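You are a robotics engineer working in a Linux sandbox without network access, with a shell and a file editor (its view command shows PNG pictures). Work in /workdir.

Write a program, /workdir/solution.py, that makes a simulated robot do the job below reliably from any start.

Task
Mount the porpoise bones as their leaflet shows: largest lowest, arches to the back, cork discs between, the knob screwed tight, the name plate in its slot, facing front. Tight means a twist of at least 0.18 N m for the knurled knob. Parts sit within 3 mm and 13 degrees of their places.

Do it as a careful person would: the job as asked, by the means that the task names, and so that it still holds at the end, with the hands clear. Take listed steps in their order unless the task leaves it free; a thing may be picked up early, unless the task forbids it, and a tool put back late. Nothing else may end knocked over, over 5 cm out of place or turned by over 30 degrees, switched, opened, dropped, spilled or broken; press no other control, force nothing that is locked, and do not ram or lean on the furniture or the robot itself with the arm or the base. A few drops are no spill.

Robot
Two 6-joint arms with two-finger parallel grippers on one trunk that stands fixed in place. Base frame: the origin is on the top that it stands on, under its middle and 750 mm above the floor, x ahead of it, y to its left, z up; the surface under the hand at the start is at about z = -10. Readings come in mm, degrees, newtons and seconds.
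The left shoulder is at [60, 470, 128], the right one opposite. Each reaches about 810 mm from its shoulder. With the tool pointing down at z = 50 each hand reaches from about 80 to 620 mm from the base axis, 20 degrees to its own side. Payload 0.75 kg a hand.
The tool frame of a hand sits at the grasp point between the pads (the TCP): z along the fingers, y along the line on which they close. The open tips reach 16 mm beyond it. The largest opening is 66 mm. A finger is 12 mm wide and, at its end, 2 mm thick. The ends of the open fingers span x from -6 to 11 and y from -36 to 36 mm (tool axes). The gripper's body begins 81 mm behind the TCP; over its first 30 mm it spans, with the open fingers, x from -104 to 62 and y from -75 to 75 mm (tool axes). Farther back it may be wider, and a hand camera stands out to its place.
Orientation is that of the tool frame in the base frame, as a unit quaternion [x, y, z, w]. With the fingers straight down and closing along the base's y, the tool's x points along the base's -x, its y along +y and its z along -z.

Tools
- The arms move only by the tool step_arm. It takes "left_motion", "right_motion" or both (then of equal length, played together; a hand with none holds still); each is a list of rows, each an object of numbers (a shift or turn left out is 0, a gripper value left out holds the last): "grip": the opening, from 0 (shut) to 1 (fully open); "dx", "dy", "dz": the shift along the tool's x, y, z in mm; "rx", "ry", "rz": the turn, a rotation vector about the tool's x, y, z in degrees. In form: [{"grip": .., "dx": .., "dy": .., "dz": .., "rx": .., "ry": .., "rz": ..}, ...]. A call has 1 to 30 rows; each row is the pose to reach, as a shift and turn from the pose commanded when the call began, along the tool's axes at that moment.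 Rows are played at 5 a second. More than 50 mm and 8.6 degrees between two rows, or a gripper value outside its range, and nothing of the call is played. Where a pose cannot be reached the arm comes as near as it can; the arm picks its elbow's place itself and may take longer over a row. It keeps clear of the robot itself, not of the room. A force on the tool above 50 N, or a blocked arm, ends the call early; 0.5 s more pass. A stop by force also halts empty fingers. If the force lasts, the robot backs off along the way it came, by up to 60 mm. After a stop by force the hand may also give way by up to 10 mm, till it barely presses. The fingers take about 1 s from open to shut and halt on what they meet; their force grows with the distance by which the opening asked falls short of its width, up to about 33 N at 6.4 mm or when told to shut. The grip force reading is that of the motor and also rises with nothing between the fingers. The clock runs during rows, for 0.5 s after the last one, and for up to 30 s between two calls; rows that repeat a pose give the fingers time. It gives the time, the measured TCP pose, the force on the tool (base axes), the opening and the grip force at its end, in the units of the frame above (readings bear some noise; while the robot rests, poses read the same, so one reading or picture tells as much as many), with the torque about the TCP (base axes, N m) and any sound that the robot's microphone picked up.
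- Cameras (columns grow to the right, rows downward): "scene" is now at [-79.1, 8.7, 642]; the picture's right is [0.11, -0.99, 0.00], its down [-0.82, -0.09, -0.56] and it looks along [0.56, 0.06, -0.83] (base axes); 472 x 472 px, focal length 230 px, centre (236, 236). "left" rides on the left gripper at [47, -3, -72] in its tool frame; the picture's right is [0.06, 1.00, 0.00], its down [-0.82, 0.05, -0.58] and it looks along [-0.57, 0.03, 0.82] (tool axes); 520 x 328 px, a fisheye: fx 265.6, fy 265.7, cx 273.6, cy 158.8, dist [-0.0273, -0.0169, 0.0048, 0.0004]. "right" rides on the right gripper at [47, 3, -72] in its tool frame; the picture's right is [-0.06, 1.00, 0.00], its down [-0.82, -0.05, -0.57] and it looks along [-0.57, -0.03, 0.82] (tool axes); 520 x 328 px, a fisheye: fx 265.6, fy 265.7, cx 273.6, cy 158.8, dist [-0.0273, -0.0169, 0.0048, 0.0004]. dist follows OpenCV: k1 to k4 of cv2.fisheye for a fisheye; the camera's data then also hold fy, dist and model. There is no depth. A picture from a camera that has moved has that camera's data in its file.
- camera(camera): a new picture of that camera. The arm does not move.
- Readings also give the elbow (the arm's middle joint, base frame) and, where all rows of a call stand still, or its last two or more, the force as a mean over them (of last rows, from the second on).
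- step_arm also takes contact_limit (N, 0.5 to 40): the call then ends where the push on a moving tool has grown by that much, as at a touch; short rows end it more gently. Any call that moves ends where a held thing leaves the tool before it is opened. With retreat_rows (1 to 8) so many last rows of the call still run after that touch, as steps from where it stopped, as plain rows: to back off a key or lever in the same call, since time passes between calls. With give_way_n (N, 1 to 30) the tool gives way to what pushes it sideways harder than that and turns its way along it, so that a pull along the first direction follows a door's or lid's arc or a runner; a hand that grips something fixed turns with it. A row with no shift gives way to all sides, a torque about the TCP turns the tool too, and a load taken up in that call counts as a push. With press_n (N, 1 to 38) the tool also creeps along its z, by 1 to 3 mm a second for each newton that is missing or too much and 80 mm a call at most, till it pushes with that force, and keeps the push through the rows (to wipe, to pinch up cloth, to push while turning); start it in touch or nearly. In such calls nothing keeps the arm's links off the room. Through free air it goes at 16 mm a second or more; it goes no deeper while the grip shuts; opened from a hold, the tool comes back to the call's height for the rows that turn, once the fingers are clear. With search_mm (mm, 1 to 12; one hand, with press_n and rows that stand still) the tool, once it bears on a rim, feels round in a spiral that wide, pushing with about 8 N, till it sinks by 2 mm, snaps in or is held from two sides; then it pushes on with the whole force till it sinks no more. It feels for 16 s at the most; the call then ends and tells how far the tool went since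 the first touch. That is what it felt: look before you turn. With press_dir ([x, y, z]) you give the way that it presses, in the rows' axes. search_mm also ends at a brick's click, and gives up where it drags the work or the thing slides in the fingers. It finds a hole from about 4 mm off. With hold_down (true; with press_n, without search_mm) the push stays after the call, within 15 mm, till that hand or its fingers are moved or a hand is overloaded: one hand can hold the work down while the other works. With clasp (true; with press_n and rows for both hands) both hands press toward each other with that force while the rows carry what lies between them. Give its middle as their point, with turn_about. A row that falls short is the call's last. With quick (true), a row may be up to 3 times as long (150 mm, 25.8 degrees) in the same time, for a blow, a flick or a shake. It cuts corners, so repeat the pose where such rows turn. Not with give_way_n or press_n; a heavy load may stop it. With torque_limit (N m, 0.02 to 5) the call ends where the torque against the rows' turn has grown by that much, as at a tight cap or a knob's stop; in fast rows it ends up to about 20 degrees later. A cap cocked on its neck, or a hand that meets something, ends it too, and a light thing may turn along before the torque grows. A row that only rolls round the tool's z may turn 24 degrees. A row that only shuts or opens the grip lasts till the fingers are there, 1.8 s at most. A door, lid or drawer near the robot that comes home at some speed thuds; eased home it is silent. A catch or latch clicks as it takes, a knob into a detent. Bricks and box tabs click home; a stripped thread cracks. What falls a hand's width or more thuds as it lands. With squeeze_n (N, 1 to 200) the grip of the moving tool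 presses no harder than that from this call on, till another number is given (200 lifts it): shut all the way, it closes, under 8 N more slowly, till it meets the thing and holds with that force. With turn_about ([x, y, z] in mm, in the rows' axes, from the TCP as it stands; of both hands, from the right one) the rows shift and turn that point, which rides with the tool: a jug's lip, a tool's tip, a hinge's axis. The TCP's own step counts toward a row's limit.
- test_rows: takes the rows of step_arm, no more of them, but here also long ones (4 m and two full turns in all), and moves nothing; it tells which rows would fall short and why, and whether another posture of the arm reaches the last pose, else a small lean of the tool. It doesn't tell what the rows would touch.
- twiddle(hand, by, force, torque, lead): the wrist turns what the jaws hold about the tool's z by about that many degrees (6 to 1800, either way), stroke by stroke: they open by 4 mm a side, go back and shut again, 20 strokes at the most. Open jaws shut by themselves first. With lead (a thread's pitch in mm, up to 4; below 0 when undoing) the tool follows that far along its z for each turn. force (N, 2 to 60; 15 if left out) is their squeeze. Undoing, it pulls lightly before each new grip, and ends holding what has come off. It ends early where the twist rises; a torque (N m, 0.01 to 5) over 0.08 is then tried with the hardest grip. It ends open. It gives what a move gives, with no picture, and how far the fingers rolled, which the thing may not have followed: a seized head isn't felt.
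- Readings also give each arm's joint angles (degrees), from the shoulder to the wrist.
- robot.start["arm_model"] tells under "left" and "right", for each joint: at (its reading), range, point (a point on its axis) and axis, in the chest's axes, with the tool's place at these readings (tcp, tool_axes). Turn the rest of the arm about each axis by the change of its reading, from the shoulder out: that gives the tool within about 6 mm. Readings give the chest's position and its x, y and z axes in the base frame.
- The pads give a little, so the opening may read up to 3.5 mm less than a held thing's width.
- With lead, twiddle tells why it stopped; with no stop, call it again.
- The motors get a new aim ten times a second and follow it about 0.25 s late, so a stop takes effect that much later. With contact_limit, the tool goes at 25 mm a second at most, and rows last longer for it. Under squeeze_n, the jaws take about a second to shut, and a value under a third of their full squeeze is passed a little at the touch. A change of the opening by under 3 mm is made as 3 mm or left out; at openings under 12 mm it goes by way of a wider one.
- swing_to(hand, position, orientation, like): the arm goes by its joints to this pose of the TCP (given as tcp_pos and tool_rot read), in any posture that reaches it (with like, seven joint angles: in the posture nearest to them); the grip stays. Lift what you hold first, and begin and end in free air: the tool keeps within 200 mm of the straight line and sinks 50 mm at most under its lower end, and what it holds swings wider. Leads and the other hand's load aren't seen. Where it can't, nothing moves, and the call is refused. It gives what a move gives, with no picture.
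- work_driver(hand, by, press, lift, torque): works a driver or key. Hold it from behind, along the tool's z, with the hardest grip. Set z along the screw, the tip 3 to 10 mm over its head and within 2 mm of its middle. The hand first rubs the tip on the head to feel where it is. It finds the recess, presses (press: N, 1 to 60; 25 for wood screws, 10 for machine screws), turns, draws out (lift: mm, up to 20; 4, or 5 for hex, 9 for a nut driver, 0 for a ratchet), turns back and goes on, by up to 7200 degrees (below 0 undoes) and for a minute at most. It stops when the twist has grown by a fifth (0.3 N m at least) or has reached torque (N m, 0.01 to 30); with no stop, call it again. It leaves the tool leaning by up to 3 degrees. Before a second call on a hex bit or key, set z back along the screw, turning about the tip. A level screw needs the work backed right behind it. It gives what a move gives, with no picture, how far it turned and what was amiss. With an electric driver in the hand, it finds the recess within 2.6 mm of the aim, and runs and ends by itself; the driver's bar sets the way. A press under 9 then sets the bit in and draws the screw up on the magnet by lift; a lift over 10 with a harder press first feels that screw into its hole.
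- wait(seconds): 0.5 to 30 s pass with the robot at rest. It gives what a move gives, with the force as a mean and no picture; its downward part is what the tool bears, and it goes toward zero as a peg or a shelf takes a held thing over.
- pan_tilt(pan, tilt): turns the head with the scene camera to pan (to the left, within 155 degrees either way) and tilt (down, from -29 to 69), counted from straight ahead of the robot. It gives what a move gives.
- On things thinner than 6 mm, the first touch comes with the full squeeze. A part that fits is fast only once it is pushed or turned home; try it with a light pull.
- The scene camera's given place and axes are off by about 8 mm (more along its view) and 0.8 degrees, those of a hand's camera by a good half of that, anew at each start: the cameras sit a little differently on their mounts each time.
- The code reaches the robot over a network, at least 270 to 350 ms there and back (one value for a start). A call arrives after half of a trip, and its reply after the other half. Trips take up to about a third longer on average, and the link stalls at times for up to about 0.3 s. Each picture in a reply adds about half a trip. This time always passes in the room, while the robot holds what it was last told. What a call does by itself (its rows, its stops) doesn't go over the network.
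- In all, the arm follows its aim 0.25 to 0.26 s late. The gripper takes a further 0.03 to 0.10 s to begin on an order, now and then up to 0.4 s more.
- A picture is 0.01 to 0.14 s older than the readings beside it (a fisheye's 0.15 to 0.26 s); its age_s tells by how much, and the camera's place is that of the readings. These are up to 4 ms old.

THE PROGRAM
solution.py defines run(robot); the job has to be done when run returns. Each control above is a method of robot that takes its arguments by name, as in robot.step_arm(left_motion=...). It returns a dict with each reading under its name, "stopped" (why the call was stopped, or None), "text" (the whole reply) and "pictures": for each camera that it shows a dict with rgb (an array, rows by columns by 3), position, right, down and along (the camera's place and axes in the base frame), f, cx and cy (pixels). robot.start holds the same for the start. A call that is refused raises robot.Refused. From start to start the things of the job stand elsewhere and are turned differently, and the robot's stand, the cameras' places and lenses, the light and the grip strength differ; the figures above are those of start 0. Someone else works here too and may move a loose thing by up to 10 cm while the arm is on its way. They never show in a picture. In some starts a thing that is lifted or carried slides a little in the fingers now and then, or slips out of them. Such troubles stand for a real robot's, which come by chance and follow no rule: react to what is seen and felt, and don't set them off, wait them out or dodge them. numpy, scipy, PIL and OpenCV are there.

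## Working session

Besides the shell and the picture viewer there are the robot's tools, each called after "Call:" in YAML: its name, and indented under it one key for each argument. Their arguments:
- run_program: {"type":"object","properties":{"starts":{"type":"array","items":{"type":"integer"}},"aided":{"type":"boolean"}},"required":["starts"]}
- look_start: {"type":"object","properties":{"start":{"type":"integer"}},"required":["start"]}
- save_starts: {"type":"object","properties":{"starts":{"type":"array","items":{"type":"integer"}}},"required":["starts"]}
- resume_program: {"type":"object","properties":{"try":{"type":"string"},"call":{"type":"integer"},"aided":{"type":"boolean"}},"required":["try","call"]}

Start 0 reads:
t: 0.0
left_tcp_pos: [286.7, 5.5, 210.8]
left_tool_rot: [0.005, 1.0, 0.011, -0.006]
left_wrist_force: [0.2, -0.7, 1.3]
left_torque: [0.02, 0.02, 0.0]
left_gripper_width: 66.0
left_finger_force: 0.1
left_joint angles: [64.0, 39.0, 0.0, 34.2, 0.1, 108.3, 63.4]
left_elbow: [163.0, 258.9, 324.0]
right_tcp_pos: [331.3, -254.8, 265.9]
right_tool_rot: [-0.002, 1.0, -0.007, -0.009]
right_wrist_force: [0.6, -0.4, 0.1]
right_torque: [0.02, 0.0, 0.03]
right_gripper_width: 66.0
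right_finger_force: 0.0
right_joint angles: [38.4, -1.2, 0.0, 84.3, 0.0, 98.3, 38.1]
right_elbow: [102.0, -437.1, 428.9]
chest position: [0.1, 0.0, 128.2]
chest axes: [[1.0, 0.0, 0.0], [0.0, 1.0, 0.0], [0.0, 0.0, 1.0]]
head pan, tilt: [6.1, 55.7]
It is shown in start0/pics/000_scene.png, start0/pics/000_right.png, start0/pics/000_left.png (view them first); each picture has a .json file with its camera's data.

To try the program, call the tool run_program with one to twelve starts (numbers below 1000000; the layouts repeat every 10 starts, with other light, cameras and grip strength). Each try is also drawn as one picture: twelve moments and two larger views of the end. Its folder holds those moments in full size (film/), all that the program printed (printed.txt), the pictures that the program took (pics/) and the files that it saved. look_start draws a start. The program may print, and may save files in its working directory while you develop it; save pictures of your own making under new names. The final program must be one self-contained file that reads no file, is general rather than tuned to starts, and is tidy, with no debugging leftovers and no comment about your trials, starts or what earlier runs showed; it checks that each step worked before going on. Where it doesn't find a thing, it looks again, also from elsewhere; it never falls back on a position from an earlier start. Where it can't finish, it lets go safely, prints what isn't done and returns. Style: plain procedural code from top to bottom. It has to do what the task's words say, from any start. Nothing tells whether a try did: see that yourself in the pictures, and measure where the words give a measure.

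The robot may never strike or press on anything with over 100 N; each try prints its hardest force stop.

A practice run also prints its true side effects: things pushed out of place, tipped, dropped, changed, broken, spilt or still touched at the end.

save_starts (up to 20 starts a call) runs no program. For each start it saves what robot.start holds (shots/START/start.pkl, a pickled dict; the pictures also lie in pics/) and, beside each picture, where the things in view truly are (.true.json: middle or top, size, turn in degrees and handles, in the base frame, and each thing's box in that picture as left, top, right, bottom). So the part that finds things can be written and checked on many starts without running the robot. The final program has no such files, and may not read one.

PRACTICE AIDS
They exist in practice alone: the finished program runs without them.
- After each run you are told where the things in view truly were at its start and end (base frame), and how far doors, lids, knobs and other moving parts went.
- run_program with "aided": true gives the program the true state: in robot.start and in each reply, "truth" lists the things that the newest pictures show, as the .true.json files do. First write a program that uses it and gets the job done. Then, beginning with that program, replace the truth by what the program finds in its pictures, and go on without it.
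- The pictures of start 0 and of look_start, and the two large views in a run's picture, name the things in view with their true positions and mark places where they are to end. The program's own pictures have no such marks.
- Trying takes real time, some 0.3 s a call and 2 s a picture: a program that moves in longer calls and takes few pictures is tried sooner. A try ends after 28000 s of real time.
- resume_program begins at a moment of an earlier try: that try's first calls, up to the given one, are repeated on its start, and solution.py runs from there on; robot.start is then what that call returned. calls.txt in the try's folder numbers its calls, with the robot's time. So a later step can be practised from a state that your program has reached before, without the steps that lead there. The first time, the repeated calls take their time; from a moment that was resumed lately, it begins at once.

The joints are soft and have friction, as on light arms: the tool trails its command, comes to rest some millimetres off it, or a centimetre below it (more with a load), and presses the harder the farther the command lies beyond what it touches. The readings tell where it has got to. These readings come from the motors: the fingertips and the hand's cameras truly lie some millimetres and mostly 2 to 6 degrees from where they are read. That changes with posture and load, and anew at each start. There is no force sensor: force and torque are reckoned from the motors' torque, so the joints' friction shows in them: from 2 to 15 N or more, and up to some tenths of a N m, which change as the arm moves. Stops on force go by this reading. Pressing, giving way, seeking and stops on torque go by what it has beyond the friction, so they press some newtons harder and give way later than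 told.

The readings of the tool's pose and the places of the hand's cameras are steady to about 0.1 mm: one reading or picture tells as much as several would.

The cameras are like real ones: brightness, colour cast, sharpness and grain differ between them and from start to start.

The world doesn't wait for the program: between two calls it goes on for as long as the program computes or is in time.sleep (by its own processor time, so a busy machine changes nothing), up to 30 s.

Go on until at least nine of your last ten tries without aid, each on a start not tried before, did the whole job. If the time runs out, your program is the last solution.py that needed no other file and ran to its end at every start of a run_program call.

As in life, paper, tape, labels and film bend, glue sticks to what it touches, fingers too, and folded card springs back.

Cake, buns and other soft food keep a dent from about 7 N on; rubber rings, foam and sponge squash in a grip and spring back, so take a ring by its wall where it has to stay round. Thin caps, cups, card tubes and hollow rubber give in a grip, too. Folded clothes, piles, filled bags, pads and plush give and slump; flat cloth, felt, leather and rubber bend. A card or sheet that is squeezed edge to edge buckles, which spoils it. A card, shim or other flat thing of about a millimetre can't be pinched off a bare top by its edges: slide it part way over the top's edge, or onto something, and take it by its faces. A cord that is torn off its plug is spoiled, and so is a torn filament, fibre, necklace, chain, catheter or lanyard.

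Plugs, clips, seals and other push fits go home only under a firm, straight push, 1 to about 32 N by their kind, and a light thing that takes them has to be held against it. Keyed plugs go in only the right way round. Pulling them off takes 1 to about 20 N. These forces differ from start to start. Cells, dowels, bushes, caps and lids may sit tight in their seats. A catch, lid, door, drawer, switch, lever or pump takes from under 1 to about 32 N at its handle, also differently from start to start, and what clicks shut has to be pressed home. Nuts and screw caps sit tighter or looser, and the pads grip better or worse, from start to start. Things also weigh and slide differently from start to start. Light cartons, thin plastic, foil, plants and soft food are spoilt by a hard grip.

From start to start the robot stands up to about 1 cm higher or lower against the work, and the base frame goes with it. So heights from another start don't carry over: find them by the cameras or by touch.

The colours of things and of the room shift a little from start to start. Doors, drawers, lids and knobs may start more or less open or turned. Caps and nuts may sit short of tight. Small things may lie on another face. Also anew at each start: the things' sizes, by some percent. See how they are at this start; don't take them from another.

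```bash
cd /workdir; ls -laR . | head -50; cat start0/pics/*.json; nproc; free -g; python3 -c "import cv2, scipy, numpy; print(cv2.__version__, scipy.__version__, numpy.__version__)"
```

```text
.:
total 16
drwxr-xr-x  4 agent agent 4096 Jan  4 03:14 .
drwxr-xr-x 22 root  root  4096 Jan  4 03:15 ..
drwxr-xr-x  2 agent agent 4096 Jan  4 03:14 pics
drwxr-xr-x  3 agent agent 4096 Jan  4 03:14 start0

./pics:
total 8
drwxr-xr-x 2 agent agent 4096 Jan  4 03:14 .
drwxr-xr-x 4 agent agent 4096 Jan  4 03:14 ..

./start0:
total 12
drwxr-xr-x 3 agent agent 4096 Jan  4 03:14 .
drwxr-xr-x 4 agent agent 4096 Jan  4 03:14 ..
drwxr-xr-x 2 agent agent 4096 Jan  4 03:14 pics

./start0/pics:
total 916
drwxr-xr-x 2 agent agent   4096 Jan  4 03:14 .
drwxr-xr-x 3 agent agent   4096 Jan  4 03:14 ..
-rw-r--r-- 1 agent agent    269 Jan  1  1970 000_left.json
-rw-r--r-- 1 agent agent 242516 Jan  1  1970 000_left.png
-rw-r--r-- 1 agent agent    274 Jan  1  1970 000_right.json
-rw-r--r-- 1 agent agent 257604 Jan  1  1970 000_right.png
-rw-r--r-- 1 agent agent    192 Jan  1  1970 000_scene.json
-rw-r--r-- 1 agent agent 410141 Jan  1  1970 000_scene.png
{"position": [239.5, 2.1, 283.2], "right": [-0.0494, 0.9985, 0.0231], "down": [0.8244, 0.0277, 0.5653], "along": [0.5638, 0.047, -0.8246], "f": 265.6, "cx": 273.6, "cy": 158.8, "fy": 265.7, "dist": [-0.0273, -0.0169, 0.0048, 0.0004], "model": "fisheye", "age_s": 0.201}{"position": [284.1, -251.9, 337.9], "right": [0.0575, 0.9982, -0.016], "down": [0.8275, -0.0387, 0.5601], "along": [0.5585, -0.0454, -0.8282], "f": 265.6, "cx": 273.6, "cy": 158.8, "fy": 265.7, "dist": [-0.0273, -0.0169, 0.0048, 0.0004], "model": "fisheye", "age_s": 0.227}{"position": [-79.1, 8.7, 642.0], "right": [0.1067, -0.9943, 0.0], "down": [-0.8213, -0.0881, -0.5636], "along": [0.5604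, 0.0601, -0.826], "f": 229.8, "cx": 236.0, "cy": 236.0, "age_s": 0.052}2
               total        used        free      shared  buff/cache   available
Mem:               3           0           3           0           0           3
Swap:              0           0           0
4.12.0 1.16.1 2.3.5
```

View /workdir/start0/pics/000_scene.png

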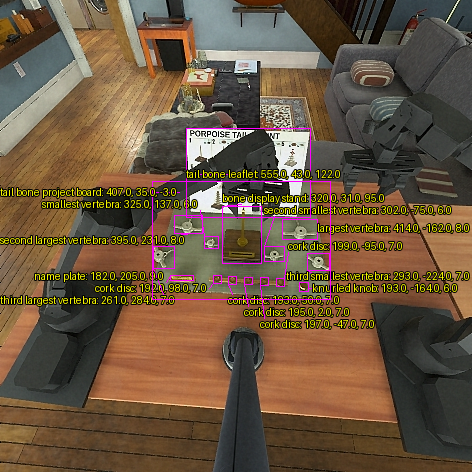

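View /workdir/start0/pics/000_right.png

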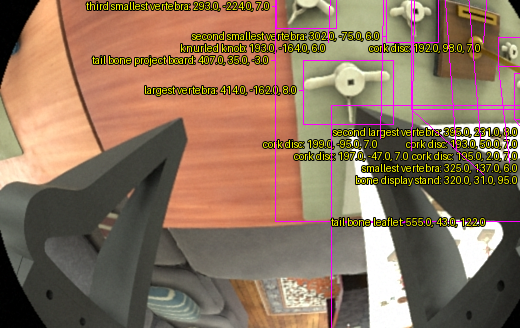

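View /workdir/start0/pics/000_left.png

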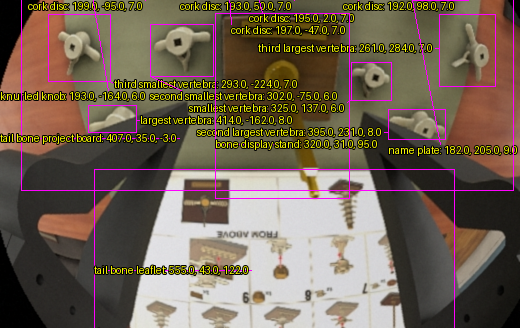

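Call:
save_starts:
  starts: [0,1,2,3,4,5,6,7,8,9]

```text
shots/0: start.pkl, pics/000_scene.true.json, pics/000_right.true.json, pics/000_left.true.json
shots/1: start.pkl, pics/000_scene.true.json, pics/000_right.true.json, pics/000_left.true.json
shots/2: start.pkl, pics/000_scene.true.json, pics/000_right.true.json, pics/000_left.true.json
shots/3: start.pkl, pics/000_scene.true.json, pics/000_right.true.json, pics/000_left.true.json
shots/4: start.pkl, pics/000_scene.true.json, pics/000_right.true.json, pics/000_left.true.json
shots/5: start.pkl, pics/000_scene.true.json, pics/000_right.true.json, pics/000_left.true.json
shots/6: start.pkl, pics/000_scene.true.json, pics/000_right.true.json, pics/000_left.true.json
shots/7: start.pkl, pics/000_scene.true.json, pics/000_right.true.json, pics/000_left.true.json
shots/8: start.pkl, pics/000_scene.true.json, pics/000_right.true.json, pics/000_left.true.json
shots/9: start.pkl, pics/000_scene.true.json, pics/000_right.true.json, pics/000_left.true.json
```

Call:
look_start:
  start: 1

```text
t: 0.0
left_tcp_pos: [393.9, 468.6, 201.6]
left_tool_rot: [0.001, 1.0, 0.001, -0.011]
left_wrist_force: [0.4, 0.2, -0.4]
left_torque: [0.02, 0.01, 0.0]
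left_gripper_width: 66.0
left_finger_force: 0.1
left_joint angles: [0.3, -3.7, 0.0, 99.5, -0.1, 85.5, 0.1]
left_elbow: [100.1, 470.0, 430.9]
right_tcp_pos: [308.1, -451.4, 315.7]
right_tool_rot: [0.0, 1.0, -0.002, -0.01]
right_wrist_force: [0.3, -0.1, 0.2]
right_torque: [0.02, 0.0, 0.05]
right_gripper_width: 66.0
right_finger_force: 0.1
right_joint angles: [4.3, -17.9, 0.0, 91.7, -0.1, 107.3, 4.2]
right_elbow: [24.1, -473.1, 432.0]
chest position: [-0.2, -0.1, 128.1]
chest axes: [[1.0, 0.0002, 0.0], [-0.0002, 1.0, 0.0], [0.0, 0.0, 1.0]]
head pan, tilt: [-10.6, 68.8]
pictures: runs/002_start1/pics/000_scene.png, runs/002_start1/pics/000_right.png, runs/002_start1/pics/000_left.png
```

```bash
cd /workdir; ls -R shots/0 runs; cat shots/0/pics/000_scene.true.json; echo; python3 -c "
import pickle
d=pickle.load(open('shots/0/start.pkl','rb'))
for k,v in d.items():
    if k=='pictures':
        for c,p in v.items(): print(c,{a:(b if a!='rgb' else b.shape) for a,b in p.items()})
    else: print(k,v)
"
```

```text
runs:
002_start1

runs/002_start1:
pics

runs/002_start1/pics:
000_left.json
000_left.png
000_right.json
000_right.png
000_scene.json
000_scene.png

shots/0:
pics
start.pkl

shots/0/pics:
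000_left.json
000_left.png
000_left.true.json
000_right.json
000_right.png
000_right.true.json
000_scene.json
000_scene.png
000_scene.true.json
{"time_s": 0.0, "things": [{"name": "largest vertebra", "centre": [414.0, -162.0, 8.0], "size": [120.0, 85.0, 24.0], "yaw": -84.0, "tilt": 0, "foot_top_z": [-4.0, 20.0], "box": [282, 219, 317, 239]}, {"name": "cork disc", "centre": [192.0, 98.0, 7.0], "size": [24.0, 24.0, 5.0], "yaw": -88.0, "tilt": 0, "foot_top_z": [5.0, 9.0], "box": [213, 275, 221, 283]}, {"name": "second largest vertebra", "centre": [395.0, 231.0, 8.0], "size": [106.0, 77.0, 23.0], "yaw": -94.0, "tilt": 0, "foot_top_z": [-4.0, 19.0], "box": [174, 215, 202, 233]}, {"name": "cork disc", "centre": [193.0, 50.0, 7.0], "size": [24.0, 24.0, 5.0], "yaw": -88.0, "tilt": 0, "foot_top_z": [5.0, 9.0], "box": [228, 276, 236, 284]}, {"name": "third largest vertebra", "centre": [261.0, 284.0, 7.0], "size": [92.0, 68.0, 22.0], "yaw": -144.0, "tilt": 0, "foot_top_z": [-4.0, 18.0], "box": [153, 246, 174, 268]}, {"name": "cork disc", "centre": [195.0, 2.0, 7.0], "size": [24.0, 24.0, 5.0], "yaw": -88.0, "tilt": 0, "foot_top_z": [5.0, 10.0], "box": [244, 277, 252, 284]}, {"name": "third smallest vertebra", "centre": [293.0, -224.0, 7.0], "size": [78.0, 59.0, 21.0], "yaw": -123.0, "tilt": 0, "foot_top_z": [-4.0, 17.0], "box": [307, 253, 329, 270]}, {"name": "cork disc", "centre": [197.0, -47.0, 7.0], "size": [24.0, 24.0, 5.0], "yaw": -88.0, "tilt": 0, "foot_top_z": [5.0, 10.0], "box": [260, 277, 268, 285]}, {"name": "second smallest vertebra", "centre": [302.0, -75.0, 6.0], "size": [64.0, 50.0, 20.0], "yaw": -81.0, "tilt": 0, "foot_top_z": [-4.0, 16.0], "box": [264, 246, 284, 261]}, {"name": "cork disc", "centre": [199.0, -95.0, 7.0], "size": [24.0, 24.0, 5.0], "yaw": -88.0, "tilt":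 0, "foot_top_z": [5.0, 10.0], "box": [276, 278, 284, 286]}, {"name": "smallest vertebra", "centre": [325.0, 137.0, 6.0], "size": [50.0, 42.0, 19.0], "yaw": -93.0, "tilt": 0, "foot_top_z": [-4.0, 15.0], "box": [204, 236, 218, 248]}, {"name": "name plate", "centre": [182.0, 205.0, 9.0], "size": [66.0, 4.0, 27.0], "yaw": -88.0, "tilt": 0, "foot_top_z": [-4.0, 23.0], "box": [170, 275, 193, 280]}, {"name": "knurled knob", "centre": [193.0, -164.0, 6.0], "size": [24.0, 24.0, 20.0], "yaw": -33.0, "tilt": 0, "foot_top_z": [-4.0, 16.0], "box": [299, 282, 308, 291]}, {"name": "bone display stand", "centre": [320.0, 31.0, 95.0], "size": [126.0, 121.0, 199.0], "yaw": -88.0, "tilt": 0, "foot_top_z": [-4.0, 195.0], "box": [222, 206, 261, 263]}, {"name": "tail bone project board", "centre": [407.0, 35.0, -3.0], "size": [543.0, 504.0, 15.0], "yaw": -88.0, "tilt": 0, "foot_top_z": [-10.0, 5.0], "box": [152, 181, 330, 299]}, {"name": "tail bone leaflet", "centre": [555.0, 43.0, 122.0], "size": [398.0, 182.0, 251.0], "yaw": -88.0, "tilt": 0, "foot_top_z": [-4.0, 248.0], "box": [186, 128, 310, 217]}]}
stopped None
text t: 0.0
left_tcp_pos: [286.7, 5.5, 210.8]
left_tool_rot: [0.005, 1.0, 0.011, -0.006]
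left_wrist_force: [0.2, -0.7, 1.3]
left_torque: [0.02, 0.02, 0.0]
left_gripper_width: 66.0
left_finger_force: 0.1
left_joint angles: [64.0, 39.0, 0.0, 34.2, 0.1, 108.3, 63.4]
left_elbow: [163.0, 258.9, 324.0]
right_tcp_pos: [331.3, -254.8, 265.9]
right_tool_rot: [-0.002, 1.0, -0.007, -0.009]
right_wrist_force: [0.6, -0.4, 0.1]
right_torque: [0.02, 0.0, 0.03]
right_gripper_width: 66.0
right_finger_force: 0.0
right_joint angles: [38.4, -1.2, 0.0, 84.3, 0.0, 98.3, 38.1]
right_elbow: [102.0, -437.1, 428.9]
chest position: [0.1, 0.0, 128.2]
chest axes: [[1.0, 0.0, 0.0], [0.0, 1.0, 0.0], [0.0, 0.0, 1.0]]
head pan, tilt: [6.1, 55.7]
t 0.0
left_tcp_pos [286.7, 5.5, 210.8]
left_tool_rot [0.005, 1.0, 0.011, -0.006]
left_wrist_force [0.2, -0.7, 1.3]
left_torque [0.02, 0.02, 0.0]
left_gripper_width 66.0
left_finger_force 0.1
left_joint angles [64.0, 39.0, 0.0, 34.2, 0.1, 108.3, 63.4]
left_elbow [163.0, 258.9, 324.0]
right_tcp_pos [331.3, -254.8, 265.9]
right_tool_rot [-0.002, 1.0, -0.007, -0.009]
right_wrist_force [0.6, -0.4, 0.1]
right_torque [0.02, 0.0, 0.03]
right_gripper_width 66.0
right_finger_force 0.0
right_joint angles [38.4, -1.2, 0.0, 84.3, 0.0, 98.3, 38.1]
right_elbow [102.0, -437.1, 428.9]
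chest position [0.1, 0.0, 128.2]
chest axes [[1.0, 0.0, 0.0], [0.0, 1.0, 0.0], [0.0, 0.0, 1.0]]
head pan, tilt [6.1, 55.7]
scene {'position': array([-79.1,   8.7, 642. ]), 'right': array([ 0.1067, -0.9943,  0.    ]), 'down': array([-0.8213, -0.0881, -0.5636]), 'along': array([ 0.5604,  0.0601, -0.826 ]), 'f': 229.8, 'cx': 236.0, 'cy': 236.0, 'age_s': 0.052, 'rgb': (472, 472, 3)}
right {'position': array([ 284.1, -251.9,  337.9]), 'right': array([ 0.0575,  0.9982, -0.016 ]), 'down': array([ 0.8275, -0.0387,  0.5601]), 'along': array([ 0.5585, -0.0454, -0.8282]), 'f': 265.6, 'cx': 273.6, 'cy': 158.8, 'fy': 265.7, 'dist': array([-0.0273, -0.0169,  0.0048,  0.0004]), 'model': 'fisheye', 'age_s': 0.227, 'rgb': (328, 520, 3)}
left {'position': array([239.5,   2.1, 283.2]), 'right': array([-0.0494,  0.9985,  0.0231]), 'down': array([0.8244, 0.0277, 0.5653]), 'along': array([ 0.5638,  0.047 , -0.8246]), 'f': 265.6, 'cx': 273.6, 'cy': 158.8, 'fy': 265.7, 'dist': array([-0.0273, -0.0169,  0.0048,  0.0004]), 'model': 'fisheye', 'age_s': 0.201, 'rgb': (328, 520, 3)}
arm_model {'left': {'at': [63.97, 38.97, 0.0, 34.25, 0.06, 108.3, 63.44], 'range': [[-175.0, 175.0], [-104.0, 70.0], [0.0, 0.0], [2.0, 178.0], [-175.0, 175.0], [-105.0, 126.0], [-175.0, 175.0]], 'point': [[60.0, 470.0, -48.0], [60.0, 470.0, 0.0], [60.0, 470.0, 0.0], [163.1, 258.9, 195.8], [247.1, 86.8, 253.6], [289.1, 0.8, 282.5], [287.8, 3.2, 177.8]], 'axis': [[0.0, 0.0, -1.0], [0.8986, 0.4388, 0.0], [0.0, 0.0, 0.0], [0.8986, 0.4388, 0.0], [-0.4201, 0.8603, -0.2888], [0.8987, 0.4386, -0.001], [0.0124, -0.0232, 0.9997]], 'slides': [False, False, False, False, False, False, False], 'tcp': [286.7, 5.4, 82.8], 'tool_axes': [[-0.9999, 0.0087, 0.0118], [0.009, 0.9997, 0.0231], [-0.0116, 0.0232, -0.9997]]}, 'right': {'at': [38.39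, -1.25, 0.0, 84.3, 0.03, 98.28, 38.13], 'range': [[-175.0, 175.0], [-104.0, 70.0], [0.0, 0.0], [2.0, 178.0], [-175.0, 175.0], [-105.0, 126.0], [-175.0, 175.0]], 'point': [[60.0, -470.0, -48.0], [60.0, -470.0, 0.0], [60.0, -470.0, 0.0], [101.5, -437.1, 301.3], [257.2, -313.8, 325.4], [335.0, -252.1, 337.5], [333.0, -253.6, 232.8]], 'axis': [[0.0, 0.0, 1.0], [-0.621, 0.7838, 0.0], [0.0, 0.0, 0.0], [-0.621, 0.7838, 0.0], [0.778, 0.6165, 0.1209], [-0.6211, 0.7837, 0.0006], [-0.0186, -0.014, -0.9997]], 'slides': [False, False, False, False, False, False, False], 'tcp': [331.3, -254.9, 137.8], 'tool_axes': [[-0.9998, -0.0038, 0.0179], [-0.004, 0.9999, -0.014], [-0.0178, -0.014, -0.9997]]}}
```

```bash
cd /workdir; mkdir -p v; python3 -c "
from PIL import Image
import numpy as np
ims=[Image.open(f'shots/{i}/pics/000_scene.png').convert('RGB') for i in range(10)]
W=Image.new('RGB',(472*4,472*3))
for i,m in enumerate(ims): W.paste(m,(472*(i%4),472*(i//4)))
W.save('v/all.png')
ims[0].crop((140,110,350,310)).resize((1260,1200),Image.LANCZOS).save('v/s0.png')
"
```

```text
(no output)
```

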